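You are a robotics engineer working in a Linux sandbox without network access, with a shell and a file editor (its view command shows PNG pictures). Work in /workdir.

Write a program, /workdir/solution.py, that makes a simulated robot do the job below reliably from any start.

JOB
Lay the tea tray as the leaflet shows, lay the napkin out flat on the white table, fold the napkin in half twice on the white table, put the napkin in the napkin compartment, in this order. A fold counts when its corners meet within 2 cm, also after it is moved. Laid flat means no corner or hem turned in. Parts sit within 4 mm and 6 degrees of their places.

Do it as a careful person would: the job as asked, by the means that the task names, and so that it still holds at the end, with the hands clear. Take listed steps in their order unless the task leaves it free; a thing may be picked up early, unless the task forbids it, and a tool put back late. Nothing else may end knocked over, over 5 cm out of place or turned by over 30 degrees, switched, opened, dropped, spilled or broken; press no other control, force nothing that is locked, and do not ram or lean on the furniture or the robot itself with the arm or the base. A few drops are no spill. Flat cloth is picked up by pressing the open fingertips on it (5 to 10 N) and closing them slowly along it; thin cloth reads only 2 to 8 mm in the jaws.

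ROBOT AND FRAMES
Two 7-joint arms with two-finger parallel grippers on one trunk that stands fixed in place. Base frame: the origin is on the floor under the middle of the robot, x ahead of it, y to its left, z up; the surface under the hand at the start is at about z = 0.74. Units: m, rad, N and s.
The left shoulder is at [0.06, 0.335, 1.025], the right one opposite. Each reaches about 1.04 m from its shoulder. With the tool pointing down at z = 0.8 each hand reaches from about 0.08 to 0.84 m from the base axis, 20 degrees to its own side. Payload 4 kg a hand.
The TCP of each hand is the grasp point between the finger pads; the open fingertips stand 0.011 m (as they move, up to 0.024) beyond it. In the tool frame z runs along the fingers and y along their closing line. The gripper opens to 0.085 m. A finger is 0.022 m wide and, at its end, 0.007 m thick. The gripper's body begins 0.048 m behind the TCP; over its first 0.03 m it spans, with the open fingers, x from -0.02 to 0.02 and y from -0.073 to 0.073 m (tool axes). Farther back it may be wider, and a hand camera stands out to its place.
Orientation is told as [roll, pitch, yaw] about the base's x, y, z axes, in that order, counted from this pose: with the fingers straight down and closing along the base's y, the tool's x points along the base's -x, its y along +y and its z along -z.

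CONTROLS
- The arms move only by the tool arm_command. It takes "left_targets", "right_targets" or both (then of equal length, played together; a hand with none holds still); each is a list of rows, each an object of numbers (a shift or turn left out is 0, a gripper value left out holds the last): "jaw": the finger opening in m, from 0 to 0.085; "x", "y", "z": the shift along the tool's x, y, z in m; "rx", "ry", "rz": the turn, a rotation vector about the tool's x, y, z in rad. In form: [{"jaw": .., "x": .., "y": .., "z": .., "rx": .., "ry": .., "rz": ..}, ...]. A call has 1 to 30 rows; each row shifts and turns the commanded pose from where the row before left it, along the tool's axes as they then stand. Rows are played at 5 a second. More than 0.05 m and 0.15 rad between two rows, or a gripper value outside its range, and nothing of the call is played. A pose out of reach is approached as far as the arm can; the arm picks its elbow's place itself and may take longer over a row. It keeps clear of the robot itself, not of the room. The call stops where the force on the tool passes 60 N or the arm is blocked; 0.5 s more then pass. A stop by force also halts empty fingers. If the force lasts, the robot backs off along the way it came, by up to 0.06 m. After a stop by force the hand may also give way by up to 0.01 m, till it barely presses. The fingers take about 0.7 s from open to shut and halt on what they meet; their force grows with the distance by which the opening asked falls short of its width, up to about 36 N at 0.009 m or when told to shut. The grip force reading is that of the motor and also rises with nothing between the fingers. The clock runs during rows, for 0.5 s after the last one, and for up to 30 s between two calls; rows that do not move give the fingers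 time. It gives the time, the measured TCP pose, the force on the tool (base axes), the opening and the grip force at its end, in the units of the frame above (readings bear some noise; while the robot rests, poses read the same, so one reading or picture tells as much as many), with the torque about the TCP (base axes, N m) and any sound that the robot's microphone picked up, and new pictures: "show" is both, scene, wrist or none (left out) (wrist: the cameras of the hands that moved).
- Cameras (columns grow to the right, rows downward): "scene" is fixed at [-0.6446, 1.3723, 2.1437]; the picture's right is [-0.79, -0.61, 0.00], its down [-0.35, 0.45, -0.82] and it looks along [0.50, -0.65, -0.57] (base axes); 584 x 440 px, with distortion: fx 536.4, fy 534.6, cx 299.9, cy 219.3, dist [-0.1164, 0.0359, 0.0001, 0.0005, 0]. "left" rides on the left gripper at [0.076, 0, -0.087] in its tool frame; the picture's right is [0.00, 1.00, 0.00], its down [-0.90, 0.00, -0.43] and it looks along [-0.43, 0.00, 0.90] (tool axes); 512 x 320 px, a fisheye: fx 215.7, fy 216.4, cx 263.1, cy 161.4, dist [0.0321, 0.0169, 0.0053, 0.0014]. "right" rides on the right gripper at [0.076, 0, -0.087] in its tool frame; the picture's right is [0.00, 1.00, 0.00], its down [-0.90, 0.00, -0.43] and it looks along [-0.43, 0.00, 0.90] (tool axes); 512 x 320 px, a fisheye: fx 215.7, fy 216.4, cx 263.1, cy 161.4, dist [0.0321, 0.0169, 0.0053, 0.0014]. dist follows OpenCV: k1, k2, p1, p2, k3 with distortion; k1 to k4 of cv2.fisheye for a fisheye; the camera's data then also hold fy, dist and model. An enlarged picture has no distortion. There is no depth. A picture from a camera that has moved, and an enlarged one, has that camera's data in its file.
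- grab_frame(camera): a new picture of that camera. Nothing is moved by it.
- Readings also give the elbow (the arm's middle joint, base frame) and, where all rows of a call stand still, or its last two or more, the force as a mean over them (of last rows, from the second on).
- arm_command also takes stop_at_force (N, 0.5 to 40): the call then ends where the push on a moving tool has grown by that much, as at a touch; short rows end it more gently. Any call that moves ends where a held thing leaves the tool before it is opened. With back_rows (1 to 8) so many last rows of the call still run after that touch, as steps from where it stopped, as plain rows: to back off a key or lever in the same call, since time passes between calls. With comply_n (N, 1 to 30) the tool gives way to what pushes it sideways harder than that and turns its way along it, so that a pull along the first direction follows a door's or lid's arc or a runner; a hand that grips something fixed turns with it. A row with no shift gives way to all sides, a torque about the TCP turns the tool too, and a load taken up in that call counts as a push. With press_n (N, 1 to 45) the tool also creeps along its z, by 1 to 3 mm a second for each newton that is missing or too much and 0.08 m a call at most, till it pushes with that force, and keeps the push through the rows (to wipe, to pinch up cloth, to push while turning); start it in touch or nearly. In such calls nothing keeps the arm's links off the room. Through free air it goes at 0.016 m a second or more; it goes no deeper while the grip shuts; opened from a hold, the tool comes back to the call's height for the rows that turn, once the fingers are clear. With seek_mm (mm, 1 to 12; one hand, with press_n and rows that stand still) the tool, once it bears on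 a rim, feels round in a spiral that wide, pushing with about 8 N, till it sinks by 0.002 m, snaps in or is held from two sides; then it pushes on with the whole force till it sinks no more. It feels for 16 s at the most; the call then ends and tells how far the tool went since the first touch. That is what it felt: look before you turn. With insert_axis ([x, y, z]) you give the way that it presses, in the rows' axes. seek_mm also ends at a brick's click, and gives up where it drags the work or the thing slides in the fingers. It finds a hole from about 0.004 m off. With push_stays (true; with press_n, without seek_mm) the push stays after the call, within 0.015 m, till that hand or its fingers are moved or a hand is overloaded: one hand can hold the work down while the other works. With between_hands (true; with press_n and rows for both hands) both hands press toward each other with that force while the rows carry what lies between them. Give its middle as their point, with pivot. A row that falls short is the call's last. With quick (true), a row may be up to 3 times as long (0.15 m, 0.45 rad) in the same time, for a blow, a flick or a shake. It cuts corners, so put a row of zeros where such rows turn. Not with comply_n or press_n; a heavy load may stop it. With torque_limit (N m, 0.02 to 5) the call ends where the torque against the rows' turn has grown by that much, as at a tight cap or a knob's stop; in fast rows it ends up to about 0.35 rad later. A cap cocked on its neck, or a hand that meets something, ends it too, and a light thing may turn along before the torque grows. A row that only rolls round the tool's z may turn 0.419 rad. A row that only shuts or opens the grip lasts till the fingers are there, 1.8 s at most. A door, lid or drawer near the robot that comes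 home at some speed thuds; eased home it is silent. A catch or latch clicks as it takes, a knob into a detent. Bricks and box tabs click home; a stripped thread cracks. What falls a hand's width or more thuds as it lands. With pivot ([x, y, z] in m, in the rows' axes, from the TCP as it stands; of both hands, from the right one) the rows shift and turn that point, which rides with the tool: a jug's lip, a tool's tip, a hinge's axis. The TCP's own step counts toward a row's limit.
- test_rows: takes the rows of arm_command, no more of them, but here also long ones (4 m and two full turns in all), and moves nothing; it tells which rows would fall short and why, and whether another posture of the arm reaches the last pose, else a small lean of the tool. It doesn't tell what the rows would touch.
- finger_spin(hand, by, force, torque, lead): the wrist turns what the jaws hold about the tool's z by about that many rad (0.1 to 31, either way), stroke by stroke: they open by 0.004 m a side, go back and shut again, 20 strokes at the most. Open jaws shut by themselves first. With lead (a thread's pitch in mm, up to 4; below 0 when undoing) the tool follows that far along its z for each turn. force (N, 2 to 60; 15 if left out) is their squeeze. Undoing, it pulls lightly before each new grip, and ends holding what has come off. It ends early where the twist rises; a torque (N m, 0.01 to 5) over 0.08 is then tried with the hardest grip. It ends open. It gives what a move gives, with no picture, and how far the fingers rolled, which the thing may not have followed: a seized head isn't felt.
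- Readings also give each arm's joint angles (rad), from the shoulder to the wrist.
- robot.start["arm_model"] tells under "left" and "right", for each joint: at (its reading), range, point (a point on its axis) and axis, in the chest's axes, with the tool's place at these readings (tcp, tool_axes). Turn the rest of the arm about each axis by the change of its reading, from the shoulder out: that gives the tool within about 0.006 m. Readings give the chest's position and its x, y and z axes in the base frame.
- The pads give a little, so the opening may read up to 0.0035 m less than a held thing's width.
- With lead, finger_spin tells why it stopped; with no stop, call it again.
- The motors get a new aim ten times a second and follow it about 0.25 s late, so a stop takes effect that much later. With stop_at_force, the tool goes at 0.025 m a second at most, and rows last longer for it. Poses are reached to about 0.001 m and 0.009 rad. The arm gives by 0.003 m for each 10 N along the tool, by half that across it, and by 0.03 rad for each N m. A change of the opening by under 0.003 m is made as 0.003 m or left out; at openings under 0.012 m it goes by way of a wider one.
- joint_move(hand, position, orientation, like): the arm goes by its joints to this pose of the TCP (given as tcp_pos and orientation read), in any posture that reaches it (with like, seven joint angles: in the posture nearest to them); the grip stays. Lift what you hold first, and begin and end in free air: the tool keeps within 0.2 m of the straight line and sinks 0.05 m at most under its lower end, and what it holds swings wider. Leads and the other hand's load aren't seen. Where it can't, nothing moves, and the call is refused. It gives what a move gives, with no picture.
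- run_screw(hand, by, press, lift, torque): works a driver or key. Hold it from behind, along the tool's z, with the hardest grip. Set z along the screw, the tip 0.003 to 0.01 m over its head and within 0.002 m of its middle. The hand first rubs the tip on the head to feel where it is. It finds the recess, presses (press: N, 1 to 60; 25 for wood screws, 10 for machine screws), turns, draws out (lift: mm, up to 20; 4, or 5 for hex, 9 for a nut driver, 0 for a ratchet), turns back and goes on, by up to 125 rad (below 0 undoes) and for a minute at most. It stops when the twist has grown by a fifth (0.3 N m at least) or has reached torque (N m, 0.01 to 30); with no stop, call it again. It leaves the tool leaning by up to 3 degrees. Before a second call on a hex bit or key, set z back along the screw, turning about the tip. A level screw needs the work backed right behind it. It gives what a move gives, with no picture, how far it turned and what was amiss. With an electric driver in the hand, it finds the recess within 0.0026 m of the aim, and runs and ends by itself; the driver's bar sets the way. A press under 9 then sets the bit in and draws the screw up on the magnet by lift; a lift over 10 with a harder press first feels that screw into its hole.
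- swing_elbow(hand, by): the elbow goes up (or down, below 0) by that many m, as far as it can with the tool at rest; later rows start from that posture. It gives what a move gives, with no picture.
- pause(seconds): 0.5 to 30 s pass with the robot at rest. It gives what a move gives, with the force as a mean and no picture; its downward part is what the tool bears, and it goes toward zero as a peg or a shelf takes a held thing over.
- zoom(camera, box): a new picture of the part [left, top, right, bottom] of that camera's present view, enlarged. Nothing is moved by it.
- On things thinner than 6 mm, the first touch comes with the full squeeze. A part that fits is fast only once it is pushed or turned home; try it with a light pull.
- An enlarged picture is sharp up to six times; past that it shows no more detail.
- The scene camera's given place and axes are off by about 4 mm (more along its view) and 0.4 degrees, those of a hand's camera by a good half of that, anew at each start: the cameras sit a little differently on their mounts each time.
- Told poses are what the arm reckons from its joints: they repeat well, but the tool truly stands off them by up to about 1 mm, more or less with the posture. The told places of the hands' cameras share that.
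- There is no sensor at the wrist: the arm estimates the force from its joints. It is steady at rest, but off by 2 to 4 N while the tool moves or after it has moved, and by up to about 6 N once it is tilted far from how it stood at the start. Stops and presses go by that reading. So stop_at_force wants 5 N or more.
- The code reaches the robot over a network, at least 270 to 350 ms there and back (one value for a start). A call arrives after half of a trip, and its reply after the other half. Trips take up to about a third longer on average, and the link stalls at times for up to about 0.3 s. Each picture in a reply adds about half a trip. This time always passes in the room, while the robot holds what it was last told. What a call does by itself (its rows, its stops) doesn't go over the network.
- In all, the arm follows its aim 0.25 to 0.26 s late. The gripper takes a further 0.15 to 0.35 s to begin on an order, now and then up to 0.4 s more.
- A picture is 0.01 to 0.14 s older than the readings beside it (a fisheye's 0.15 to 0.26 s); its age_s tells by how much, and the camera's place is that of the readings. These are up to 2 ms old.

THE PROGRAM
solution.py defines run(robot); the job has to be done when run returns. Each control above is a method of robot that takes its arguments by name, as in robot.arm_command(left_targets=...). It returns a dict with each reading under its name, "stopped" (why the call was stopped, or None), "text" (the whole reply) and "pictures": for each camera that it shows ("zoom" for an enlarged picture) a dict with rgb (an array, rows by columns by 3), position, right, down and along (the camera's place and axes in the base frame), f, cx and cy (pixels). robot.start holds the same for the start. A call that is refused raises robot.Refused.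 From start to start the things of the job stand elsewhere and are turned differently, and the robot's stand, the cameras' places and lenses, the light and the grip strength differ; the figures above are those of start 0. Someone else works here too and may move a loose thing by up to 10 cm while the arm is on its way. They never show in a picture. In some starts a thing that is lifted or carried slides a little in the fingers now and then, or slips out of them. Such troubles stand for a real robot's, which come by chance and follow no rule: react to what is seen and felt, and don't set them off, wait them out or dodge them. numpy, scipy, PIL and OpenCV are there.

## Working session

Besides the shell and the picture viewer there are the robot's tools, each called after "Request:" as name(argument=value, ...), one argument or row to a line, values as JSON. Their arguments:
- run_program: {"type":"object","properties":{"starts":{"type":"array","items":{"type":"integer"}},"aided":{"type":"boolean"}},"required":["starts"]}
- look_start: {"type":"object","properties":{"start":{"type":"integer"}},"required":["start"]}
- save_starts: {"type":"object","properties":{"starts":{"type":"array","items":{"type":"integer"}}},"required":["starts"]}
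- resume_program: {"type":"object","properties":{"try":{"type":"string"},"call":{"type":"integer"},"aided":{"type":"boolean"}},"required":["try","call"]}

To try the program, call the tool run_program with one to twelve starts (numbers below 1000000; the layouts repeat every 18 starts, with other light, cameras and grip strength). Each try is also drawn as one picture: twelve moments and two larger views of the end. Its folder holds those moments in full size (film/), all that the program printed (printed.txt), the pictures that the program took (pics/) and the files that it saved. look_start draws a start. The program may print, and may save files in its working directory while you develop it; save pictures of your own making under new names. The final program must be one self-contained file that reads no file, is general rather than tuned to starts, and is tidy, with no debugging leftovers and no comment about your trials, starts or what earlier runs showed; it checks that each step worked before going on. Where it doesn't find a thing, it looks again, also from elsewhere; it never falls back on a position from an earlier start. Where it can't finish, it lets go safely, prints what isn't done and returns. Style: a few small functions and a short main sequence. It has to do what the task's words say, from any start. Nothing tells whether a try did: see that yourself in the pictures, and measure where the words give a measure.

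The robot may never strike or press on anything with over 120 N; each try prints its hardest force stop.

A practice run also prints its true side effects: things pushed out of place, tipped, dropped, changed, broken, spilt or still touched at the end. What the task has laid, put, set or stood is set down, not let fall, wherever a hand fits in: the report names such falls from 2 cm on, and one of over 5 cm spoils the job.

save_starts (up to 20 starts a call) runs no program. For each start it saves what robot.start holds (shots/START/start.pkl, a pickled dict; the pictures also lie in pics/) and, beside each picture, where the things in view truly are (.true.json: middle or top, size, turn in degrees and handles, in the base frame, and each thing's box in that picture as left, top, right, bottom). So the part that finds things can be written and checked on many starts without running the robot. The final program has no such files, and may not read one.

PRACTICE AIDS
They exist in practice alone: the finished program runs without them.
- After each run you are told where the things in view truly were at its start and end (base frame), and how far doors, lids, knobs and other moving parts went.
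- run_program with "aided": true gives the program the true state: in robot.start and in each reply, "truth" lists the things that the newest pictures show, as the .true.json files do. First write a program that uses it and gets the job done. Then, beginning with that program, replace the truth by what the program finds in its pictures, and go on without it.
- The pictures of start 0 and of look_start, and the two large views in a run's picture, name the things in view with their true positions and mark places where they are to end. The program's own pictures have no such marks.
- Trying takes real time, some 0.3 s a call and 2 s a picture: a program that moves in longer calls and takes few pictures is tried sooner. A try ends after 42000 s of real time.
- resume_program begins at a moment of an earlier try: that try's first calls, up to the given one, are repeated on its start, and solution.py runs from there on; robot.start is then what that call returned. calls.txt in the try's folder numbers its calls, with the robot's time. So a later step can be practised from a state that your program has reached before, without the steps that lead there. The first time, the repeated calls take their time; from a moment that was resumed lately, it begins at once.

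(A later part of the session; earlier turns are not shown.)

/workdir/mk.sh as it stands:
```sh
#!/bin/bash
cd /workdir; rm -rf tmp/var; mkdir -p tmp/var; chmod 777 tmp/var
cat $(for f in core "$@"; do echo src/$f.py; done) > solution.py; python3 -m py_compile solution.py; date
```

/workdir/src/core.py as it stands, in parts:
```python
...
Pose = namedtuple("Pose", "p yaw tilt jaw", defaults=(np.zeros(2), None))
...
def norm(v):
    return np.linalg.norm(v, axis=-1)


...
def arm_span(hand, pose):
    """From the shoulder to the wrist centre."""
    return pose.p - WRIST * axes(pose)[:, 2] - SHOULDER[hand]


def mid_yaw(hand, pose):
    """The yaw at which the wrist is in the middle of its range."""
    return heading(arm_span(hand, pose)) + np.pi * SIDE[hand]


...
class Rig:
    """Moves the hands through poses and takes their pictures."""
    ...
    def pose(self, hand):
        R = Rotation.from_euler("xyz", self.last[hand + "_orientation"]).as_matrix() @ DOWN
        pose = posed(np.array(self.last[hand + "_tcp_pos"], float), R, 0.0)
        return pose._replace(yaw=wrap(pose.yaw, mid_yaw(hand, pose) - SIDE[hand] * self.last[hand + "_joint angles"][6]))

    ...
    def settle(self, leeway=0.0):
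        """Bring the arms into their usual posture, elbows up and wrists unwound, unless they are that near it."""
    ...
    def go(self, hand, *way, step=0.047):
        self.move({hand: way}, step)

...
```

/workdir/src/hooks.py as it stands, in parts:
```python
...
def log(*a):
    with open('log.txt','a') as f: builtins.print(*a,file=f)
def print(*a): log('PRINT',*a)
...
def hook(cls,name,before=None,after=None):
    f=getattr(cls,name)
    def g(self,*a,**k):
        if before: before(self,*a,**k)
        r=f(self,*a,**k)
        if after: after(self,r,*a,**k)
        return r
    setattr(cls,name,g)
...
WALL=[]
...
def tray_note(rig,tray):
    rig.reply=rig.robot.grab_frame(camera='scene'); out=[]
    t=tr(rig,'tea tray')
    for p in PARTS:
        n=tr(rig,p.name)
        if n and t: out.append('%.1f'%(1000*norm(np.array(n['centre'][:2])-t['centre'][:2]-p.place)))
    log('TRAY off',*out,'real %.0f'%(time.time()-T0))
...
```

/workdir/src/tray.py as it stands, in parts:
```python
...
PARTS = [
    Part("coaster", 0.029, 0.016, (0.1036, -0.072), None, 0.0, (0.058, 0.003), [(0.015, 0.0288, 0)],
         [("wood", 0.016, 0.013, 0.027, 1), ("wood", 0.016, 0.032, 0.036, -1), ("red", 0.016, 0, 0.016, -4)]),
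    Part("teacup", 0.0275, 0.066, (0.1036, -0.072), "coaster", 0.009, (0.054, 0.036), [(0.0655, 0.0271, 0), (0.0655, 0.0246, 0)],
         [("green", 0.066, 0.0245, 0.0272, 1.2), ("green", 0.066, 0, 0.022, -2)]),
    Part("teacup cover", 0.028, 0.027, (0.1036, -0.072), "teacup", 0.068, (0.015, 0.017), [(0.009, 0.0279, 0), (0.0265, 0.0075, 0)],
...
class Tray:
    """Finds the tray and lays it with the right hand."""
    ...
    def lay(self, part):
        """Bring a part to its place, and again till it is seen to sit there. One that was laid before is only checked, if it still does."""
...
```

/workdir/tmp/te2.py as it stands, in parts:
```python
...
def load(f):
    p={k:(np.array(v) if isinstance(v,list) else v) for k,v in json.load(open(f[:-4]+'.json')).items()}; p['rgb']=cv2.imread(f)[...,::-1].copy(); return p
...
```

```bash
cd /workdir && cp -r src src_ctx13 && ls runs/071_start136 | head -20; head -30 runs/071_start136/log.txt | cut -c1-220; sed -n 1,5p runs/071_start136/calls.txt | cut -c1-300; awk '{print}' runs/071_start136/calls.txt | cut -c1-140 | sed -n 95,150p
```

```text
calls.txt
film
film.png
log.txt
looks.jsonl
pics
printed.txt
solution.py
v00.png
v01.png
v02.png
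v03.png
v04.png
v05.png
v06.png
v07.png
v08.png
v09.png
v10.png
v11.png
  settle right [-0.782, 0.588, -1.471, 1.52, 0.585, 1.559, 2.459]
  settle left [-0.016, 0.546, -0.663, 1.3, 0.33, 1.403, 2.51]
PRINT Laying the coaster: the coaster has been moved
  STOPPED stopped in row 23 (right hand): the force on the tool changed by as much as was asked; the commanded pose now 
  STOPPED stopped in row 22 (right hand): the force on the tool changed by as much as was asked; the commanded pose now 
  STOPPED stopped in row 19 (right hand): the force on the tool changed by as much as was asked; the commanded pose now 
  STOPPED stopped in row 21 (right hand): the force on the tool changed by as much as was asked; the commanded pose now 
  STOPPED stopped in row 22 (right hand): the force on the tool changed by as much as was asked; the commanded pose now 
  ELBOW gap 0.091 t 261.2
  swing [0.21, -0.53, 1.36] -> [0.22, -0.37, 1.41]
  REACH t 279.9 right row 7 (row 7: joint 1, 7 at its end (1 is at the shoulder); short by 0.002 m and 0.14 rad) [3.06, -1.079, 1.983, 1.651, 1.065, 1.161, -3.06]
  ELBOW gap 0.029 t 283.2
  STOPPED stopped in row 13 (right hand): the arm was blocked (upper arm on something outside); the commanded pose is no
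  swing [0.32, -0.59, 1.23] -> [0.24, -0.48, 1.37]
  ELBOW gap 0.041 t 287.7
  swing [0.23, -0.58, 1.32] -> [0.25, -0.41, 1.39]
  STOPPED stopped in row 22 (right hand): the force on the tool changed by as much as was asked; the commanded pose now 
  swing [0.27, -0.46, 1.37] -> [0.27, -0.44, 1.37]
PRINT Laying the creamer: the right hand did not get to its place
  swing [0.21, -0.46, 1.39] -> [0.22, -0.38, 1.41]
  REACH t 329.4 right row 7 (row 7: joint 1, 7 at its end (1 is at the shoulder); short by 0.001 m and 0.122 rad) [3.06, -1.103, 1.957, 1.642, 1.091, 1.192, -3.056]
  ELBOW gap 0.029 t 332.6
  STOPPED stopped in row 13 (right hand): the arm was blocked (upper arm on something outside); the commanded pose is no
  swing [0.33, -0.59, 1.22] -> [0.25, -0.48, 1.37]
  ELBOW gap 0.036 t 337.1
  swing [0.24, -0.58, 1.31] -> [0.25, -0.42, 1.39]
  STOPPED stopped in row 12 (right hand): the force on the tool changed by as much as was asked; the commanded pose now 
  swing [0.26, -0.45, 1.38] -> [0.26, -0.42, 1.38]
PRINT Laying the creamer: the right hand did not get to its place
  swing [0.21, -0.46, 1.4] -> [0.22, -0.38, 1.41]
1 4.6 s joint_move
2 8.6 s joint_move
3 11.8 s arm_command
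4 14.9 s arm_command
5 15.2 s zoom
95 207.8 s zoom
96 210.4 s arm_command
97 210.7 s zoom
98 212.6 s arm_command
99 212.9 s zoom
100 215.3 s arm_command
101 215.6 s zoom
102 218.0 s arm_command
103 218.3 s zoom
104 222.8 s arm_command
105 223.2 s zoom
106 225.4 s arm_command
107 228.2 s arm_command
108 235.0 s arm_command
109 236.0 s arm_command
110 241.2 s arm_command
111 242.9 s arm_command
112 244.2 s arm_command
113 248.2 s arm_command
114 248.5 s zoom
115 250.4 s arm_command
116 250.7 s zoom
117 252.6 s arm_command
118 252.9 s zoom
119 255.2 s arm_command
120 255.5 s zoom
121 258.0 s arm_command
122 258.3 s zoom
123 261.2 s arm_command
124 261.6 s zoom
125 264.8 s swing_elbow
126 268.3 s arm_command
127 270.8 s arm_command
128 277.7 s arm_command
129 279.9 s arm_command
130 283.2 s arm_command
131 285.4 s swing_elbow
132 287.7 s arm_command
133 290.6 s swing_elbow
134 295.7 s arm_command
135 297.1 s swing_elbow
136 298.7 s arm_command
137 300.2 s arm_command
138 302.4 s arm_command
139 302.7 s zoom
140 305.8 s arm_command
141 306.1 s zoom
142 309.3 s arm_command
143 309.7 s zoom
144 312.1 s arm_command
145 312.5 s zoom
146 314.9 s swing_elbow
147 318.2 s arm_command
148 320.2 s arm_command
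149 327.2 s arm_command
150 329.4 s arm_command
```

```bash
cd /workdir && cat kin.py | head -80; cat src/k3.py; cat src/t1.py; cat ld.py; cat tmp/gp.py; cat tmp/s4.py
```

```text
import sys,os,runpy,numpy as np,mock
os.makedirs('tmp/mock',exist_ok=True); os.chdir('tmp/mock')
src=open('/workdir/src/core.py').read()+open('/workdir/src/tray.py').read()+open('/workdir/src/cloth.py').read()
G={'FLOOR_Z':0.746}; exec(src,G); globals().update(G)
def fake(c,sx,sy,ang=0):
    o=Cloth.__new__(Cloth); g=np.stack(np.meshgrid(np.arange(-sx/2,sx/2,.002),np.arange(-sy/2,sy/2,.002),indexing='ij'),-1)
    R=np.array([[np.cos(ang),-np.sin(ang)],[np.sin(ang),np.cos(ang)]])
    o.inside=g.reshape(-1,2)@R.T+c; o.outline=np.vstack([g[0],g[:,-1],g[-1,::-1],g[::-1,0]])@R.T+c; o.centre=np.array(c); o.cell=4e-6; o.area=sx*sy; o.share=o.area/NAPKIN**2
    def mr(way,inset):
        e=o.middle_line(way); a=unit(e[0]-e[1]); return [e[0]-inset*a,e[1]+inset*a]
    o.middle_row=mr
    return o
seen=set()
for st in range(18):
    m=mock.Mock(st); T=tuple([t for t in m.start['truth'] if t['name']=='white table'][0]['top'][:2])
    if T in seen: continue
    seen.add(T); tray=np.array(T)-[.14,.2]; print('== start',st,tray.round(3))
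    rig=Rig(m); rig.settle(); nap=Napkin(rig,tray); gap=[1]
    old=rig.rows
    def rows(ways,step):
        r=old(ways,step)
        if len(r)==2:
            P={h:(rig.pose(h).p,axes(rig.pose(h))) for h in HANDS}
            for i in range(len(r['left'])):
                for h in HANDS:
                    w=r[h][i]; p,R=P[h]; P[h]=(p+R@[w['x'],w['y'],w['z']],R@Rotation.from_rotvec([w['rx'],w['ry'],w['rz']]).as_matrix())
                gap[0]=min(gap[0],hand_gap(*[posed(*P[h],0) for h in HANDS]))
        return r
    rig.rows=rows
    nap.check_hold=lambda *a:None
    def do(tag,f):
        nap.clear(); gap[0]=1
        try: r=f()
        except Setback as e: print('  ',tag,'SETBACK',e); return
        if gap[0]<0.012: print('  ',tag,'gap %.3f'%gap[0])
    for x in (nap.back-0.13,nap.edge+0.162):
        c=fake([x,nap.right+0.137],.274,.274)
        for fl,h in c.hems():
            if fl<0.4: do(('lay',round(x,2),h.inward.round(1).tolist()),lambda: nap.lay_by(h))
        cx=np.clip(0.53,tray[0]-0.03,tray[0]+0.01)
        strip=fake([cx-0.06,nap.right+.137],.14,.274); nap.find=lambda: strip
        do('fold1',lambda: nap.fold_once(c))
        for k in c.corners(): do(('turn',k.round(2)),lambda: nap.turn_out(k,unit(c.centre-k),0.015))
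    sq=fake([cx-0.06,max(nap.right+.083,.1)+.06],.14,.14); nap.neaten=lambda *a: fake(nap.compartment+[0,.015],.14,.14)
    do('fold2',lambda: nap.fold_twice(strip))
    for s,z in ((sq,.74),(nap.neaten(),.746)):
        do('iron',lambda: nap.iron(s,z))
        for w in (Y,-X): do(('nudge',w,z),lambda: nap.nudge(s,w,z))
    do('stow',lambda: nap.stow(sq))
def run(robot):
    rig=Rig(robot)
    tray=np.array(tr(rig,'white table')['top'][:2])-[0.14,0.2]; log(tray)
    rig.settle()
    nap=Folder(rig,tray,0)
    edge=tray[0]-0.21
    K=np.array([edge - 0.022, max(0.02, nap.right - 0.01, 0.31 - 0.8 * edge)])
    y3=max(K[1]+0.27,0.66-0.9*edge)
    def probe(hand,y,way,lean,jaw,dz,first):
        def grip(inset): return opened(face_grip(hand, np.array([edge - 0.014, y+inset*way[1]]), 0.002, way, lean), jaw)
        over = shifted(grip(-0.007), -0.035 * X, 0.07)
        upright = leaned(shifted(over, 0.08 * way, 0.1), -lean * way)
        try:
            if first: rig.go(hand, shifted(upright, -0.14 * way) if hand == "right" else upright)
            rig.go(hand,over)
            under=raised(grip(0.03),dz); side=shifted(under,-0.035*X)
            rig.go(hand,side,step=0.03)
            e=norm(rig.pose(hand).p-side.p); t=norm(rig.pose(hand).tilt-side.tilt)
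            rig.go(hand,shifted(under,-0.012*X),step=0.012)
            r=rig.attempt({hand:[shifted(under,0.012*X)]},step=0.0015,stop_at_force=6)
            log(hand,'skew %.2f lean %.1f jaw %.3f dz %.3f'%(way[0],lean,jaw,dz),'side err %.3f tilt err %.2f'%(e,t),'gap %.1f'%(1000*(rig.pose(hand).p[0]-under.p[0])),'stop' if r else 'free',np.round(rig.last[hand+'_contact_force']).tolist(),np.round(rig.last[hand+'_joint angles'],1).tolist())
            rig.go(hand,side,over)
        except Setback as e: log(hand,way[0],lean,'SETBACK',e)
    rig.go('right',crease_grip(K+0.122*ACROSS+0.016*ALONG,0.1,0,0.3),crease_grip(K+0.122*ACROSS+0.016*ALONG,0.03,0))
    for k,(lean,jaw,dz) in enumerate(((0.7,0.06,-0.05),(0.7,0.08,-0.04),(0.8,0.08,-0.04),(0.9,0.075,-0.04))): probe('left',K[1],ALONG,lean,jaw,dz,k==0)
    rig.go('left',leaned(shifted(rig.pose('left'),0.08*ALONG,0.1),-0.9*ALONG))
    rig.go('left',nap.parked('left')); nap.clear()
    for k,(skew,lean,jaw,dz) in enumerate(((0.2,0.7,0.06,-0.05),(0,0.9,0.08,-0.04),(0.13,1.0,0.07,-0.035),(0.13,0.9,0.08,-0.04))): probe('left',y3,toward(skew-np.pi/2),lean,jaw,dz,k==0)
    rig.go('left',face_grip('left',np.array([edge-0.014,y3-0.024]),0.01,toward(0.13-np.pi/2),0.9)._replace(jaw=0.0))
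    for k,(skew,lean,jaw,dz) in enumerate(((0,0.7,0.06,-0.05),(0,0.8,0.08,-0.03),(0.13,0.8,0.08,-0.03),(0.13,0.9,0.08,-0.035))): probe('right',y3-0.137,toward(np.pi/2-skew),lean,jaw,dz,k==0)
    log('OK')
def _tr(name):
    t=tr(RIG[0],name); return t
def _mis(s,r,part,leeway):
    t=tr(RIG[0],part.name); st=s.stands[part.name]; g=s.goal(part)
    T=np.array(RIG[0].robot.start and TRUE_TRAY[0])
    log('SEE',part.name,'seen-goal',np.round(1000*(st.xy-g.xy),1).tolist(),'true-place',t and np.round(1000*(np.array(t['centre'][:2])-T-part.place)).tolist(),t and (t['foot_top_z'],t['tilt'],t['yaw']),'spout %.1f'%np.degrees(st.spout),r)
TRUE_TRAY=[np.zeros(2)]
hook(Tray,'misplaced',after=_mis)
hook(Tray,'holds',after=lambda s,r,part: rep(s.rig,'  holds',['right']))
hook(Tray,'withdraw',before=lambda s,jaw: rep(s.rig,'  let go',['right']))
hook(Tray,'set_down',before=lambda s,part,grip: log('  put z %.4f'%grip.p[2]))
hook(Tray,'route',after=lambda s,r,part,stand,goal,take,put: log('  route',len(r),'max up %.3f'%(max(p.p[2] for p in r)-take.p[2]),'clear %.3f %.3f'%(clearance(gripper_balls(take),s.blocks(part)),clearance(gripper_balls(put),s.blocks(part)))))
def run(robot):
    rig=Rig(robot)
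    t=tr(rig,'white table')
    if t: TRUE_TRAY[0]=np.array(t['top'][:2])-[0.14,0.2]
    rig.settle()
    rig.go('left',Pose(np.array([0.42,0.5,1.05]),np.pi,jaw=0.085))
    try:
        tray=Tray(rig)
        log('TRAY',np.round(1000*(tray.xy-TRUE_TRAY[0]),1),np.degrees(tray.yaw),np.round(1000*rig.mount['right'],1))
        for part in PARTS: tray.lay(part)
    except Setback as e: log('SETBACK',e)
    rep(rig,'end')
import json,glob,cv2,numpy as np
exec(open('/workdir/src/core.py').read()+open('/workdir/src/tray.py').read()+open('/workdir/src/cloth.py').read())
def looks(run):
    L=[json.loads(l) for l in open(f'{run}/looks.jsonl')]
    Z=sorted(glob.glob(f'{run}/pics/*zoom.png'),key=lambda f:int(f.split('/')[-1].split('_')[0]))
    for d in L: d['file']=Z[d['k']-L[0]['k']+len(Z)-len(L)]; d['run']=run
    return L
def pic(d):
    p={k:(np.array(v) if isinstance(v,list) else v) for k,v in d['cam'].items()}; p['rgb']=cv2.imread(d['file'])[...,::-1].copy(); return p
def pics(run):
    white={h:np.full(3,150.) for h in HANDS}
    for d in looks(run):
        p=pic(d)
        if d['half']>0.28: white[d['hand']]=table_colour(p['rgb'],np.full(3,150.),0.72)
        p['white']=white[d['hand']]
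        yield d,p
import sys,glob,re,cv2,numpy as np
run=sys.argv[1]; kind=sys.argv[2]; skip=int(sys.argv[3]) if len(sys.argv)>3 else 0
tiles=[]
for d in sorted(glob.glob(f'runs/{run}_start*')):
    pics=sorted(glob.glob(d+'/pics/*_left.png'),key=lambda p:int(p.split('/')[-1].split('_')[0]))[1:]
    trs=[l for l in open(d+'/log.txt') if l.startswith('   tr ')]
    prev=''
    for k,l in enumerate(trs):
        tag=l.split()[1]
        if tag==kind and prev!=kind and k+skip<len(pics):
            im=cv2.imread(pics[k+skip])[60:260,140:390]; im=cv2.resize(im,None,fx=1.3,fy=1.3,interpolation=cv2.INTER_CUBIC)
            l=trs[k+skip]; s=re.search(r' S (\d+)',l)
            cv2.putText(im,d.split('start')[1]+' #%d S %s j %s'%(k,s.group(1) if s else '-',l.split()[3]),(3,14),0,0.5,(0,0,255),1)
            tiles.append(im)
        prev=tag
while len(tiles)%5: tiles.append(0*tiles[0])
cv2.imwrite('tmp/a.png',np.vstack([np.hstack(tiles[i:i+5]) for i in range(0,len(tiles),5)]))
import sys,json,glob,re,numpy as np
# corners just before each left face grip (x from the true edge, y from the outermost corner, z), and the outcome
for run in sys.argv[2:]:
  for d in sorted(glob.glob(f'runs/{run}_start*')):
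    L=[json.loads(l) for l in open(d+'/looks.jsonl')]
    txt=open(d+'/log.txt').read().split('\n')
    trs=[l for l in txt if l.startswith('   tr ')]
    kind=sys.argv[1]; firsts=[l for k,l in enumerate(trs) if l.split()[1]==kind and (k==0 or trs[k-1].split()[1]!=kind)]
    t=json.load(open(glob.glob(d+'/pics/*scene.true.json')[0])) if glob.glob(d+'/pics/*scene.true.json') else None
    start=int(d.split('start')[1])%18
    edge={0:.245,14:.245,7:.295,11:.295,10:.295,17:.295,3:.395}.get(start)
    if edge is None:
        m=[json.load(open(f)) for f in glob.glob(f'shots/{start}/pics/*scene*.true.json')]
        m=m[0]; m=m if isinstance(m,list) else m.get('things',m)
        edge=[o for o in m if o['name']=='white table'][0]['top'][0]-0.35
    n=0; prev=None
    for l in L:
        ok=l['stage']==kind and l['half']==0.06 and l['hand']=='left'
        if ok and not prev and l['napkin'] and n<len(firsts):
            c=np.array(l['napkin']['own_corners'])[l['order']]
            c=c if kind=='stow' else c[:2]
            y0=c[:,1].max() if kind=='stow' else c[:,1].min()
            f=re.sub(r' +',' ',firsts[n]).replace(', ',','); n+=1
            print(run,d[-3:],'x',np.round(1000*(c[:,0]-edge)).astype(int).tolist(),'y',np.round(1000*(c[:,1]-y0)).astype(int).tolist(),'z',np.round(1000*(c[:,2]-.74)).astype(int).tolist(),'->',f[f.find('jaws')+5:][:70 if kind=='stow' else 28])
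        prev=ok
```

```bash
cd /workdir && cat > src/t2.py <<'EOF'
def _joints(s,r,rows,**k):
    if 'right' in rows:
        q=s.last['right_joint angles']; p=s.pose('right')
        log('   J t',s.last['time'],np.round(q,2).tolist(),'p',np.round(p.p,2).tolist(),'yaw-mid %.2f'%(p.yaw-mid_yaw('right',p)),'tilt',np.round(p.tilt,2).tolist(),'span %.2f'%norm(arm_span('right',p)),'elbow',np.round(s.last['right_elbow'],2).tolist(),'wall %.2f'%(s.last['right_elbow'][1]-WALL[0]))
hook(Rig,'play',after=_joints)
hook(Tray,'bring',before=lambda s,part,*a: log('BRING',part.name))
def run(robot):
    rig=Rig(robot)
    rig.settle()
    rig.go('left',Pose(np.array([0.42,0.5,1.05]),np.pi,jaw=0.085))
    try:
        tray=Tray(rig)
        for part in PARTS: tray.lay(part)
        tray_note(rig,tray)
    except Setback as e: log('SETBACK',e)
EOF
./mk.sh tray hooks t2; python3 - <<'EOF'
import json,glob
for s in range(18):
    f=glob.glob(f'/workdir/shots/{s}/pics/*scene*.true.json')
    if not f: print(s,'-'); continue
    m=json.load(open(f[0])); m=m if isinstance(m,list) else m.get('things',m)
    o={t['name']:t for t in m}
    T=o['white table']['top']
    print(s,'tray',round(T[0]-.14,3),round(T[1]-.2,3),' '.join(f"{n}:({o[n]['centre'][0]:.2f},{o[n]['centre'][1]:.2f})" for n in ['coaster','teacup','teacup cover','sugar pot','sugar pot lid','creamer'] if n in o), o.get('creamer',{}).get('yaw'))
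EOF
```

```text
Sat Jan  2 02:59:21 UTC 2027
0 tray 0.455 -0.13 coaster:(0.31,-0.32) teacup:(0.46,-0.35) teacup cover:(0.46,-0.49) sugar pot:(0.66,-0.30) sugar pot lid:(0.30,-0.48) creamer:(0.64,-0.38) 82.0
1 tray 0.605 -0.18 coaster:(0.57,-0.60) teacup:(0.57,-0.43) teacup cover:(0.77,-0.37) sugar pot:(0.77,-0.47) sugar pot lid:(0.46,-0.36) creamer:(0.49,-0.43) -80.0
2 tray 0.555 -0.18 coaster:(0.55,-0.36) teacup:(0.65,-0.44) teacup cover:(0.48,-0.52) sugar pot:(0.88,-0.33) sugar pot lid:(0.60,-0.56) creamer:(0.76,-0.41) -24.0
3 tray 0.605 -0.13 coaster:(0.47,-0.53) teacup:(0.69,-0.34) teacup cover:(0.53,-0.42) sugar pot:(0.82,-0.38) sugar pot lid:(0.58,-0.31) creamer:(0.69,-0.47) -137.0
4 tray 0.555 -0.18 coaster:(0.41,-0.45) teacup:(0.48,-0.38) teacup cover:(0.54,-0.58) sugar pot:(0.67,-0.35) sugar pot lid:(0.63,-0.44) creamer:(0.73,-0.47) 172.0
5 tray 0.455 -0.13 coaster:(0.35,-0.35) teacup:(0.45,-0.31) teacup cover:(0.32,-0.48) sugar pot:(0.55,-0.31) sugar pot lid:(0.61,-0.46) creamer:(0.39,-0.47) -130.0
6 tray 0.555 -0.13 coaster:(0.44,-0.37) teacup:(0.56,-0.36) teacup cover:(0.47,-0.46) sugar pot:(0.67,-0.33) sugar pot lid:(0.71,-0.47) creamer:(0.55,-0.53) 165.0
7 tray 0.505 -0.08 coaster:(0.62,-0.35) teacup:(0.80,-0.23) teacup cover:(0.50,-0.38) sugar pot:(0.60,-0.24) sugar pot lid:(0.63,-0.47) creamer:(0.42,-0.24) 80.0
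8 tray 0.555 -0.23 coaster:(0.48,-0.45) teacup:(0.85,-0.36) teacup cover:(0.39,-0.53) sugar pot:(0.73,-0.43) sugar pot lid:(0.60,-0.47) creamer:(0.64,-0.57) -174.0
9 tray 0.605 -0.13 coaster:(0.51,-0.33) teacup:(0.65,-0.32) teacup cover:(0.42,-0.52) sugar pot:(0.55,-0.45) sugar pot lid:(0.75,-0.51) creamer:(0.89,-0.31) 158.0
10 tray 0.505 -0.13 coaster:(0.50,-0.37) teacup:(0.41,-0.49) teacup cover:(0.58,-0.50) sugar pot:(0.62,-0.29) sugar pot lid:(0.68,-0.47) creamer:(0.39,-0.40) 34.0
11 tray 0.505 -0.23 coaster:(0.49,-0.42) teacup:(0.68,-0.51) teacup cover:(0.43,-0.53) sugar pot:(0.57,-0.51) sugar pot lid:(0.65,-0.43) creamer:(0.54,-0.60) -174.0
12 tray 0.505 -0.23 coaster:(0.54,-0.56) teacup:(0.57,-0.47) teacup cover:(0.37,-0.51) sugar pot:(0.72,-0.43) sugar pot lid:(0.65,-0.56) creamer:(0.40,-0.40) -74.0
13 tray 0.555 -0.18 coaster:(0.37,-0.37) teacup:(0.59,-0.36) teacup cover:(0.47,-0.38) sugar pot:(0.80,-0.39) sugar pot lid:(0.60,-0.56) creamer:(0.56,-0.44) 77.0
14 tray 0.455 -0.18 coaster:(0.33,-0.36) teacup:(0.71,-0.35) teacup cover:(0.39,-0.47) sugar pot:(0.52,-0.40) sugar pot lid:(0.42,-0.60) creamer:(0.50,-0.56) 145.0
15 tray 0.555 -0.13 coaster:(0.42,-0.34) teacup:(0.60,-0.31) teacup cover:(0.55,-0.48) sugar pot:(0.70,-0.33) sugar pot lid:(0.70,-0.43) creamer:(0.52,-0.31) 140.0
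16 tray 0.605 -0.13 coaster:(0.47,-0.33) teacup:(0.58,-0.32) teacup cover:(0.51,-0.42) sugar pot:(0.66,-0.36) sugar pot lid:(0.59,-0.47) creamer:(0.78,-0.43) -38.0
17 tray 0.505 -0.13 coaster:(0.60,-0.39) teacup:(0.70,-0.35) teacup cover:(0.37,-0.52) sugar pot:(0.50,-0.52) sugar pot lid:(0.47,-0.41) creamer:(0.37,-0.32) -59.0
```

Request:
run_program(
  starts=[136,144,149,158,156,161,151,157,152,153,155,145],
  aided=true,
)

```text
start 136: the program ran to its end; ended at 308 s after 140 calls; force stops 0; side effects: none; picture: runs/072_start136/film.png
truly, at the start (base frame, m): coaster middle [0.501, -0.371, 0.748], turned 152.0 degrees; teacup middle [0.406, -0.492, 0.773], turned 65.0 degrees; teacup cover middle [0.585, -0.502, 0.753], turned -44.0 degrees; sugar pot middle [0.619, -0.294, 0.761], turned -8.0 degrees; sugar pot lid middle [0.682, -0.468, 0.753], turned -154.0 degrees; creamer middle [0.386, -0.398, 0.766], turned 34.0 degrees; napkin middle [0.499, 0.202, 0.759], its own corners [[0.547, 0.233, 0.741], [0.515, 0.319, 0.759], [0.427, 0.17, 0.741], [0.555, 0.15, 0.741]], 21% lying open; white table top [0.645, 0.07, 0.74], turned 90.0 degrees; napkin compartment top [0.445, -0.13, 0.746], turned -90.0 degrees; tea tray middle [0.505, -0.13, 0.749], turned -90.0 degrees
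truly, at the end (base frame, m): coaster middle [0.608, -0.201, 0.754], turned 152.0 degrees; teacup middle [0.609, -0.2, 0.788], turned 65.0 degrees; teacup cover middle [0.609, -0.2, 0.828], turned -43.0 degrees; sugar pot middle [0.608, -0.125, 0.767], turned -8.0 degrees; sugar pot lid middle [0.608, -0.124, 0.795], turned -155.0 degrees; creamer middle [0.608, -0.056, 0.772], turned -90.0 degrees; napkin middle [0.499, 0.202, 0.759], its own corners [[0.547, 0.233, 0.741], [0.515, 0.319, 0.759], [0.427, 0.17, 0.741], [0.555, 0.15, 0.741]], 21% lying open; white table top [0.645, 0.07, 0.74], turned 90.0 degrees; napkin compartment top [0.445, -0.13, 0.746], turned -90.0 degrees; tea tray middle [0.505, -0.13, 0.749], turned -90.0 degrees; leaflet middle [0.813, -0.147, 0.873], turned -83.0 degrees

start 144: the program ran to its end; ended at 314 s after 139 calls; force stops 0; side effects: none; picture: runs/072_start144/film.png
truly, at the start (base frame, m): coaster middle [0.31, -0.322, 0.748], turned 69.0 degrees; teacup middle [0.455, -0.35, 0.773], turned 64.0 degrees; teacup cover middle [0.455, -0.486, 0.753], turned 114.0 degrees; sugar pot middle [0.655, -0.3, 0.761], turned -74.0 degrees; sugar pot lid middle [0.302, -0.48, 0.753], turned 175.0 degrees; creamer middle [0.635, -0.384, 0.766], turned 82.0 degrees; napkin middle [0.447, 0.116, 0.761], its own corners [[0.492, 0.134, 0.741], [0.442, 0.212, 0.745], [0.367, 0.141, 0.741], [0.504, 0.073, 0.741]], 21% lying open; white table top [0.595, 0.07, 0.74], turned 90.0 degrees; napkin compartment top [0.395, -0.13, 0.746], turned -90.0 degrees; leaflet middle [0.773, 0.061, 0.873], turned -95.0 degrees; tea tray middle [0.455, -0.13, 0.749], turned -90.0 degrees
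truly, at the end (base frame, m): coaster middle [0.56, -0.201, 0.754], turned 129.0 degrees; teacup middle [0.56, -0.2, 0.788], turned 64.0 degrees; teacup cover middle [0.56, -0.201, 0.828], turned 114.0 degrees; sugar pot middle [0.56, -0.125, 0.767], turned -74.0 degrees; sugar pot lid middle [0.56, -0.124, 0.795], turned 162.0 degrees; creamer middle [0.559, -0.055, 0.772], turned -90.0 degrees; napkin middle [0.447, 0.116, 0.761], its own corners [[0.492, 0.134, 0.741], [0.442, 0.212, 0.745], [0.367, 0.141, 0.741], [0.504, 0.073, 0.741]], 21% lying open; white table top [0.595, 0.07, 0.74], turned 90.0 degrees; napkin compartment top [0.395, -0.13, 0.746], turned -90.0 degrees; tea tray middle [0.455, -0.13, 0.749], turned -90.0 degrees; leaflet middle [0.773, 0.061, 0.873], turned -95.0 degrees

start 149: the program ran to its end; ended at 304 s after 137 calls; force stops 0; side effects: none; picture: runs/072_start149/film.png
truly, at the start (base frame, m): coaster middle [0.348, -0.352, 0.748], turned 33.0 degrees; teacup middle [0.452, -0.306, 0.773], turned 22.0 degrees; teacup cover middle [0.317, -0.481, 0.753], turned -88.0 degrees; sugar pot middle [0.549, -0.309, 0.761], turned -9.0 degrees; sugar pot lid middle [0.614, -0.463, 0.753], turned 15.0 degrees; creamer middle [0.389, -0.471, 0.766], turned -130.0 degrees; napkin middle [0.411, 0.18, 0.762], its own corners [[0.465, 0.207, 0.741], [0.393, 0.261, 0.753], [0.35, 0.23, 0.741], [0.454, 0.182, 0.77]], 19% lying open; white table top [0.595, 0.07, 0.74], turned 90.0 degrees; napkin compartment top [0.395, -0.13, 0.746], turned -90.0 degrees; tea tray middle [0.455, -0.13, 0.749], turned -90.0 degrees; leaflet middle [0.791, -0.005, 0.873], turned -81.0 degrees
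truly, at the end (base frame, m): coaster middle [0.56, -0.202, 0.754], turned 33.0 degrees; teacup middle [0.561, -0.202, 0.788], turned 22.0 degrees; teacup cover middle [0.56, -0.202, 0.828], turned -88.0 degrees; sugar pot middle [0.559, -0.125, 0.767], turned -9.0 degrees; sugar pot lid middle [0.559, -0.126, 0.795], turned 16.0 degrees; creamer middle [0.559, -0.056, 0.772], turned -89.0 degrees; napkin middle [0.411, 0.18, 0.762], its own corners [[0.465, 0.207, 0.741], [0.393, 0.261, 0.753], [0.35, 0.23, 0.741], [0.454, 0.182, 0.77]], 19% lying open; white table top [0.595, 0.07, 0.74], turned 90.0 degrees; napkin compartment top [0.395, -0.13, 0.746], turned -90.0 degrees; tea tray middle [0.455, -0.13, 0.749], turned -90.0 degrees; leaflet middle [0.791, -0.005, 0.873], turned -81.0 degrees

start 158: the program ran to its end; ended at 313 s after 141 calls; force stops 0; side effects: none; picture: runs/072_start158/film.png
truly, at the start (base frame, m): coaster middle [0.329, -0.363, 0.748], turned -114.0 degrees; teacup middle [0.715, -0.354, 0.773], turned -164.0 degrees; teacup cover middle [0.39, -0.474, 0.753], turned 169.0 degrees; sugar pot middle [0.52, -0.403, 0.761], turned 62.0 degrees; sugar pot lid middle [0.421, -0.603, 0.753], turned 0.0 degrees; creamer middle [0.501, -0.561, 0.766], turned 145.0 degrees; napkin middle [0.494, 0.121, 0.758], its own corners [[0.535, 0.169, 0.741], [0.501, 0.224, 0.741], [0.412, 0.097, 0.741], [0.596, 0.047, 0.741]], 26% lying open; white table top [0.595, 0.02, 0.74], turned 90.0 degrees; napkin compartment top [0.395, -0.18, 0.746], turned -90.0 degrees; tea tray middle [0.455, -0.18, 0.749], turned -90.0 degrees
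truly, at the end (base frame, m): coaster middle [0.559, -0.252, 0.754], turned -115.0 degrees; teacup middle [0.56, -0.252, 0.788], turned -164.0 degrees; teacup cover middle [0.559, -0.252, 0.828], turned 169.0 degrees; sugar pot middle [0.559, -0.174, 0.767], turned 61.0 degrees; sugar pot lid middle [0.559, -0.174, 0.795], turned 0.0 degrees; creamer middle [0.557, -0.105, 0.772], turned -90.0 degrees; napkin middle [0.494, 0.121, 0.758], its own corners [[0.535, 0.169, 0.741], [0.501, 0.224, 0.741], [0.412, 0.097, 0.741], [0.596, 0.047, 0.741]], 26% lying open; white table top [0.595, 0.02, 0.74], turned 90.0 degrees; napkin compartment top [0.395, -0.18, 0.746], turned -90.0 degrees; tea tray middle [0.455, -0.18, 0.749], turned -90.0 degrees; leaflet middle [0.78, -0.066, 0.873], turned -99.0 degrees

start 156: the program ran to its end; ended at 312 s after 140 calls; force stops 0; side effects: none; picture: runs/072_start156/film.png
truly, at the start (base frame, m): coaster middle [0.543, -0.565, 0.748], turned -109.0 degrees; teacup middle [0.568, -0.47, 0.773], turned 114.0 degrees; teacup cover middle [0.372, -0.51, 0.753], turned 176.0 degrees; sugar pot middle [0.716, -0.43, 0.761], turned 135.0 degrees; sugar pot lid middle [0.648, -0.561, 0.753], turned 82.0 degrees; creamer middle [0.4, -0.396, 0.766], turned -74.0 degrees; napkin middle [0.49, 0.098, 0.764], its own corners [[0.541, 0.122, 0.741], [0.493, 0.183, 0.76], [0.429, 0.166, 0.743], [0.544, 0.082, 0.757]], 21% lying open; white table top [0.645, -0.03, 0.74], turned 90.0 degrees; napkin compartment top [0.445, -0.23, 0.746], turned -90.0 degrees; tea tray middle [0.505, -0.23, 0.749], turned -90.0 degrees
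truly, at the end (base frame, m): coaster middle [0.609, -0.303, 0.754], turned -109.0 degrees; teacup middle [0.608, -0.303, 0.788], turned 114.0 degrees; teacup cover middle [0.608, -0.303, 0.828], turned 176.0 degrees; sugar pot middle [0.61, -0.225, 0.767], turned 135.0 degrees; sugar pot lid middle [0.61, -0.225, 0.795], turned 85.0 degrees; creamer middle [0.608, -0.156, 0.772], turned -90.0 degrees; napkin middle [0.49, 0.098, 0.764], its own corners [[0.541, 0.122, 0.741], [0.493, 0.183, 0.76], [0.429, 0.166, 0.743], [0.544, 0.082, 0.757]], 21% lying open; white table top [0.645, -0.03, 0.74], turned 90.0 degrees; napkin compartment top [0.445, -0.23, 0.746], turned -90.0 degrees; tea tray middle [0.505, -0.23, 0.749], turned -90.0 degrees; leaflet middle [0.842, -0.164, 0.873], turned -93.0 degrees

start 161: the program ran to its end; ended at 283 s after 127 calls; force stops 0; side effects: none; picture: runs/072_start161/film.png
truly, at the start (base frame, m): coaster middle [0.601, -0.39, 0.748], turned -48.0 degrees; teacup middle [0.701, -0.353, 0.773], turned 56.0 degrees; teacup cover middle [0.369, -0.523, 0.753], turned -150.0 degrees; sugar pot middle [0.5, -0.523, 0.761], turned 130.0 degrees; sugar pot lid middle [0.466, -0.412, 0.753], turned 128.0 degrees; creamer middle [0.366, -0.319, 0.766], turned -59.0 degrees; napkin middle [0.48, 0.237, 0.758], its own corners [[0.519, 0.267, 0.741], [0.474, 0.325, 0.751], [0.38, 0.253, 0.741], [0.563, 0.209, 0.743]], 22% lying open; white table top [0.645, 0.07, 0.74], turned 90.0 degrees; napkin compartment top [0.445, -0.13, 0.746], turned -90.0 degrees; tea tray middle [0.505, -0.13, 0.749], turned -90.0 degrees
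truly, at the end (base frame, m): coaster middle [0.608, -0.201, 0.754], turned -48.0 degrees; teacup middle [0.61, -0.201, 0.788], turned 56.0 degrees; teacup cover middle [0.609, -0.202, 0.828], turned -150.0 degrees; sugar pot middle [0.609, -0.127, 0.767], turned 130.0 degrees; sugar pot lid middle [0.608, -0.127, 0.795], turned 128.0 degrees; creamer middle [0.609, -0.055, 0.772], turned -90.0 degrees; napkin middle [0.48, 0.237, 0.758], its own corners [[0.519, 0.267, 0.741], [0.474, 0.325, 0.751], [0.38, 0.253, 0.741], [0.563, 0.209, 0.743]], 22% lying open; white table top [0.645, 0.07, 0.74], turned 90.0 degrees; napkin compartment top [0.445, -0.13, 0.746], turned -90.0 degrees; tea tray middle [0.505, -0.13, 0.749], turned -90.0 degrees; leaflet middle [0.816, -0.031, 0.873], turned -94.0 degrees

start 151: the program ran to its end; ended at 364 s after 165 calls; force stops 0; side effects: none; picture: runs/072_start151/film.png
truly, at the start (base frame, m): coaster middle [0.618, -0.35, 0.748], turned -149.0 degrees; teacup middle [0.797, -0.225, 0.773], turned -95.0 degrees; teacup cover middle [0.496, -0.379, 0.753], turned 51.0 degrees; sugar pot middle [0.604, -0.241, 0.761], turned 2.0 degrees; sugar pot lid middle [0.63, -0.475, 0.753], turned 136.0 degrees; creamer middle [0.423, -0.244, 0.766], turned 80.0 degrees; napkin middle [0.423, 0.24, 0.76], its own corners [[0.477, 0.258, 0.741], [0.423, 0.329, 0.744], [0.374, 0.301, 0.741], [0.437, 0.124, 0.778]], 24% lying open; white table top [0.645, 0.12, 0.74], turned 90.0 degrees; napkin compartment top [0.445, -0.08, 0.746], turned -90.0 degrees; tea tray middle [0.505, -0.08, 0.749], turned -90.0 degrees
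truly, at the end (base frame, m): coaster middle [0.61, -0.151, 0.754], turned -149.0 degrees; teacup middle [0.61, -0.152, 0.788], turned -94.0 degrees; teacup cover middle [0.611, -0.153, 0.828], turned 51.0 degrees; sugar pot middle [0.61, -0.077, 0.767], turned 133.0 degrees; sugar pot lid middle [0.611, -0.077, 0.795], turned 136.0 degrees; creamer middle [0.609, -0.008, 0.772], turned -89.0 degrees; napkin middle [0.423, 0.24, 0.76], its own corners [[0.477, 0.258, 0.741], [0.423, 0.329, 0.744], [0.374, 0.301, 0.741], [0.437, 0.124, 0.778]], 24% lying open; white table top [0.645, 0.12, 0.74], turned 90.0 degrees; napkin compartment top [0.445, -0.08, 0.746], turned -90.0 degrees; tea tray middle [0.505, -0.08, 0.749], turned -90.0 degrees; leaflet middle [0.862, 0.088, 0.873], turned -90.0 degrees

start 157: the program ran to its end; ended at 456 s after 220 calls; force stops 0; side effects: none; picture: runs/072_start157/film.png
truly, at the start (base frame, m): coaster middle [0.37, -0.367, 0.748], turned -103.0 degrees; teacup middle [0.59, -0.362, 0.773], turned -107.0 degrees; teacup cover middle [0.468, -0.38, 0.753], turned -158.0 degrees; sugar pot middle [0.805, -0.39, 0.761], turned 26.0 degrees; sugar pot lid middle [0.599, -0.563, 0.753], turned 101.0 degrees; creamer middle [0.559, -0.442, 0.766], turned 77.0 degrees; napkin middle [0.513, 0.093, 0.756], its own corners [[0.533, 0.145, 0.741], [0.454, 0.172, 0.741], [0.468, 0.025, 0.742], [0.596, 0.11, 0.752]], 22% lying open; white table top [0.695, 0.02, 0.74], turned 90.0 degrees; napkin compartment top [0.495, -0.18, 0.746], turned -90.0 degrees; tea tray middle [0.555, -0.18, 0.749], turned -90.0 degrees
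truly, at the end (base frame, m): coaster middle [0.679, -0.061, 0.754], turned -103.0 degrees; teacup middle [0.681, -0.059, 0.788], turned -103.0 degrees; teacup cover middle [0.681, -0.06, 0.828], turned -155.0 degrees; sugar pot middle [0.69, 0.005, 0.767], turned 55.0 degrees; sugar pot lid middle [0.69, 0.005, 0.795], turned 81.0 degrees; creamer middle [0.665, -0.102, 0.786], turned -91.0 degrees; napkin middle [0.536, 0.227, 0.756], its own corners [[0.513, 0.28, 0.741], [0.436, 0.245, 0.741], [0.531, 0.19, 0.744], [0.613, 0.269, 0.742]], 20% lying open; white table top [0.695, 0.02, 0.74], turned 90.0 degrees; napkin compartment top [0.535, 0.06, 0.746], turned -111.0 degrees; tea tray middle [0.591, 0.039, 0.749], turned -111.0 degrees

start 152: the program ran to its end; ended at 342 s after 154 calls; force stops 0; side effects: none; picture: runs/072_start152/film.png
truly, at the start (base frame, m): coaster middle [0.485, -0.452, 0.748], turned 29.0 degrees; teacup middle [0.852, -0.365, 0.773], turned 41.0 degrees; teacup cover middle [0.387, -0.534, 0.753], turned 77.0 degrees; sugar pot middle [0.731, -0.432, 0.761], turned -66.0 degrees; sugar pot lid middle [0.604, -0.471, 0.753], turned -89.0 degrees; creamer middle [0.636, -0.567, 0.766], turned -174.0 degrees; napkin middle [0.542, 0.113, 0.763], its own corners [[0.588, 0.136, 0.741], [0.51, 0.189, 0.741], [0.485, 0.142, 0.748], [0.609, 0.034, 0.741]], 19% lying open; white table top [0.695, -0.03, 0.74], turned 90.0 degrees; napkin compartment top [0.495, -0.23, 0.746], turned -90.0 degrees; tea tray middle [0.555, -0.23, 0.749], turned -90.0 degrees; leaflet middle [0.857, -0.049, 0.873], turned -93.0 degrees
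truly, at the end (base frame, m): coaster middle [0.659, -0.302, 0.754], turned 29.0 degrees; teacup middle [0.66, -0.301, 0.788], turned 41.0 degrees; teacup cover middle [0.66, -0.301, 0.828], turned 75.0 degrees; sugar pot middle [0.659, -0.226, 0.767], turned -66.0 degrees; sugar pot lid middle [0.66, -0.225, 0.795], turned -89.0 degrees; creamer middle [0.659, -0.155, 0.772], turned -90.0 degrees; napkin middle [0.542, 0.113, 0.763], its own corners [[0.588, 0.136, 0.741], [0.51, 0.189, 0.741], [0.485, 0.142, 0.748], [0.609, 0.034, 0.741]], 19% lying open; white table top [0.695, -0.03, 0.74], turned 90.0 degrees; napkin compartment top [0.495, -0.23, 0.746], turned -90.0 degrees; tea tray middle [0.555, -0.23, 0.749], turned -90.0 degrees; leaflet middle [0.857, -0.049, 0.873], turned -93.0 degrees

start 153: the program ran to its end; ended at 280 s after 128 calls; force stops 0; side effects: none; picture: runs/072_start153/film.png
truly, at the start (base frame, m): coaster middle [0.509, -0.327, 0.748], turned -88.0 degrees; teacup middle [0.65, -0.315, 0.773], turned -100.0 degrees; teacup cover middle [0.425, -0.523, 0.753], turned -146.0 degrees; sugar pot middle [0.548, -0.449, 0.761], turned -147.0 degrees; sugar pot lid middle [0.751, -0.512, 0.753], turned 20.0 degrees; creamer middle [0.893, -0.31, 0.766], turned 158.0 degrees; napkin middle [0.536, 0.139, 0.758], its own corners [[0.586, 0.166, 0.741], [0.543, 0.241, 0.741], [0.456, 0.149, 0.741], [0.618, 0.098, 0.741]], 25% lying open; white table top [0.745, 0.07, 0.74], turned 90.0 degrees; napkin compartment top [0.545, -0.13, 0.746], turned -90.0 degrees; tea tray middle [0.605, -0.13, 0.749], turned -90.0 degrees
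truly, at the end (base frame, m): coaster middle [0.71, -0.203, 0.754], turned -88.0 degrees; teacup middle [0.712, -0.203, 0.788], turned -100.0 degrees; teacup cover middle [0.712, -0.203, 0.828], turned -145.0 degrees; sugar pot middle [0.711, -0.126, 0.767], turned -146.0 degrees; sugar pot lid middle [0.711, -0.125, 0.795], turned 21.0 degrees; creamer middle [0.709, -0.056, 0.772], turned -91.0 degrees; napkin middle [0.536, 0.139, 0.758], its own corners [[0.586, 0.166, 0.741], [0.543, 0.241, 0.741], [0.456, 0.149, 0.741], [0.618, 0.098, 0.741]], 25% lying open; white table top [0.745, 0.07, 0.74], turned 90.0 degrees; napkin compartment top [0.545, -0.13, 0.746], turned -90.0 degrees; tea tray middle [0.605, -0.13, 0.749], turned -90.0 degrees; leaflet middle [0.92, -0.017, 0.873], turned -98.0 degrees

start 155: the program ran to its end; ended at 291 s after 127 calls; force stops 0; side effects: none; picture: runs/072_start155/film.png
truly, at the start (base frame, m): coaster middle [0.495, -0.423, 0.748], turned -164.0 degrees; teacup middle [0.682, -0.505, 0.773], turned -80.0 degrees; teacup cover middle [0.427, -0.532, 0.753], turned 66.0 degrees; sugar pot middle [0.569, -0.511, 0.761], turned -166.0 degrees; sugar pot lid middle [0.647, -0.429, 0.753], turned -12.0 degrees; creamer middle [0.534, -0.599, 0.766], turned -174.0 degrees; napkin middle [0.521, 0.013, 0.762], its own corners [[0.576, 0.032, 0.741], [0.522, 0.092, 0.743], [0.476, 0.076, 0.744], [0.513, -0.061, 0.769]], 23% lying open; white table top [0.645, -0.03, 0.74], turned 90.0 degrees; napkin compartment top [0.445, -0.23, 0.746], turned -90.0 degrees; tea tray middle [0.505, -0.23, 0.749], turned -90.0 degrees
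truly, at the end (base frame, m): coaster middle [0.609, -0.301, 0.754], turned -164.0 degrees; teacup middle [0.609, -0.302, 0.788], turned -80.0 degrees; teacup cover middle [0.609, -0.302, 0.828], turned 67.0 degrees; sugar pot middle [0.608, -0.225, 0.767], turned -167.0 degrees; sugar pot lid middle [0.608, -0.225, 0.795], turned -11.0 degrees; creamer middle [0.609, -0.156, 0.772], turned -90.0 degrees; napkin middle [0.521, 0.013, 0.762], its own corners [[0.576, 0.032, 0.741], [0.522, 0.092, 0.743], [0.476, 0.076, 0.744], [0.513, -0.061, 0.769]], 23% lying open; white table top [0.645, -0.03, 0.74], turned 90.0 degrees; napkin compartment top [0.445, -0.23, 0.746], turned -90.0 degrees; tea tray middle [0.505, -0.23, 0.749], turned -90.0 degrees; leaflet middle [0.828, -0.135, 0.873], turned -95.0 degrees

start 145: the program ran to its end; ended at 287 s after 128 calls; force stops 0; side effects: none; picture: runs/072_start145/film.png
truly, at the start (base frame, m): coaster middle [0.567, -0.6, 0.748], turned -93.0 degrees; teacup middle [0.569, -0.435, 0.773], turned -3.0 degrees; teacup cover middle [0.773, -0.37, 0.753], turned 66.0 degrees; sugar pot middle [0.772, -0.468, 0.761], turned 69.0 degrees; sugar pot lid middle [0.459, -0.358, 0.753], turned 23.0 degrees; creamer middle [0.488, -0.432, 0.766], turned -80.0 degrees; napkin middle [0.568, 0.082, 0.759], its own corners [[0.606, 0.104, 0.741], [0.562, 0.174, 0.755], [0.485, 0.065, 0.741], [0.655, 0.055, 0.754]], 23% lying open; white table top [0.745, 0.02, 0.74], turned 90.0 degrees; napkin compartment top [0.545, -0.18, 0.746], turned -90.0 degrees; tea tray middle [0.605, -0.18, 0.749], turned -90.0 degrees
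truly, at the end (base frame, m): coaster middle [0.71, -0.252, 0.754], turned -36.0 degrees; teacup middle [0.71, -0.252, 0.788], turned -3.0 degrees; teacup cover middle [0.71, -0.251, 0.828], turned 66.0 degrees; sugar pot middle [0.71, -0.175, 0.767], turned 69.0 degrees; sugar pot lid middle [0.71, -0.176, 0.795], turned 24.0 degrees; creamer middle [0.709, -0.105, 0.772], turned -91.0 degrees; napkin middle [0.568, 0.082, 0.759], its own corners [[0.606, 0.104, 0.741], [0.562, 0.174, 0.755], [0.485, 0.065, 0.741], [0.655, 0.055, 0.754]], 23% lying open; white table top [0.745, 0.02, 0.74], turned 90.0 degrees; napkin compartment top [0.545, -0.18, 0.746], turned -90.0 degrees; tea tray middle [0.605, -0.18, 0.749], turned -90.0 degrees; leaflet middle [0.957, -0.146, 0.873], turned -91.0 degrees
```

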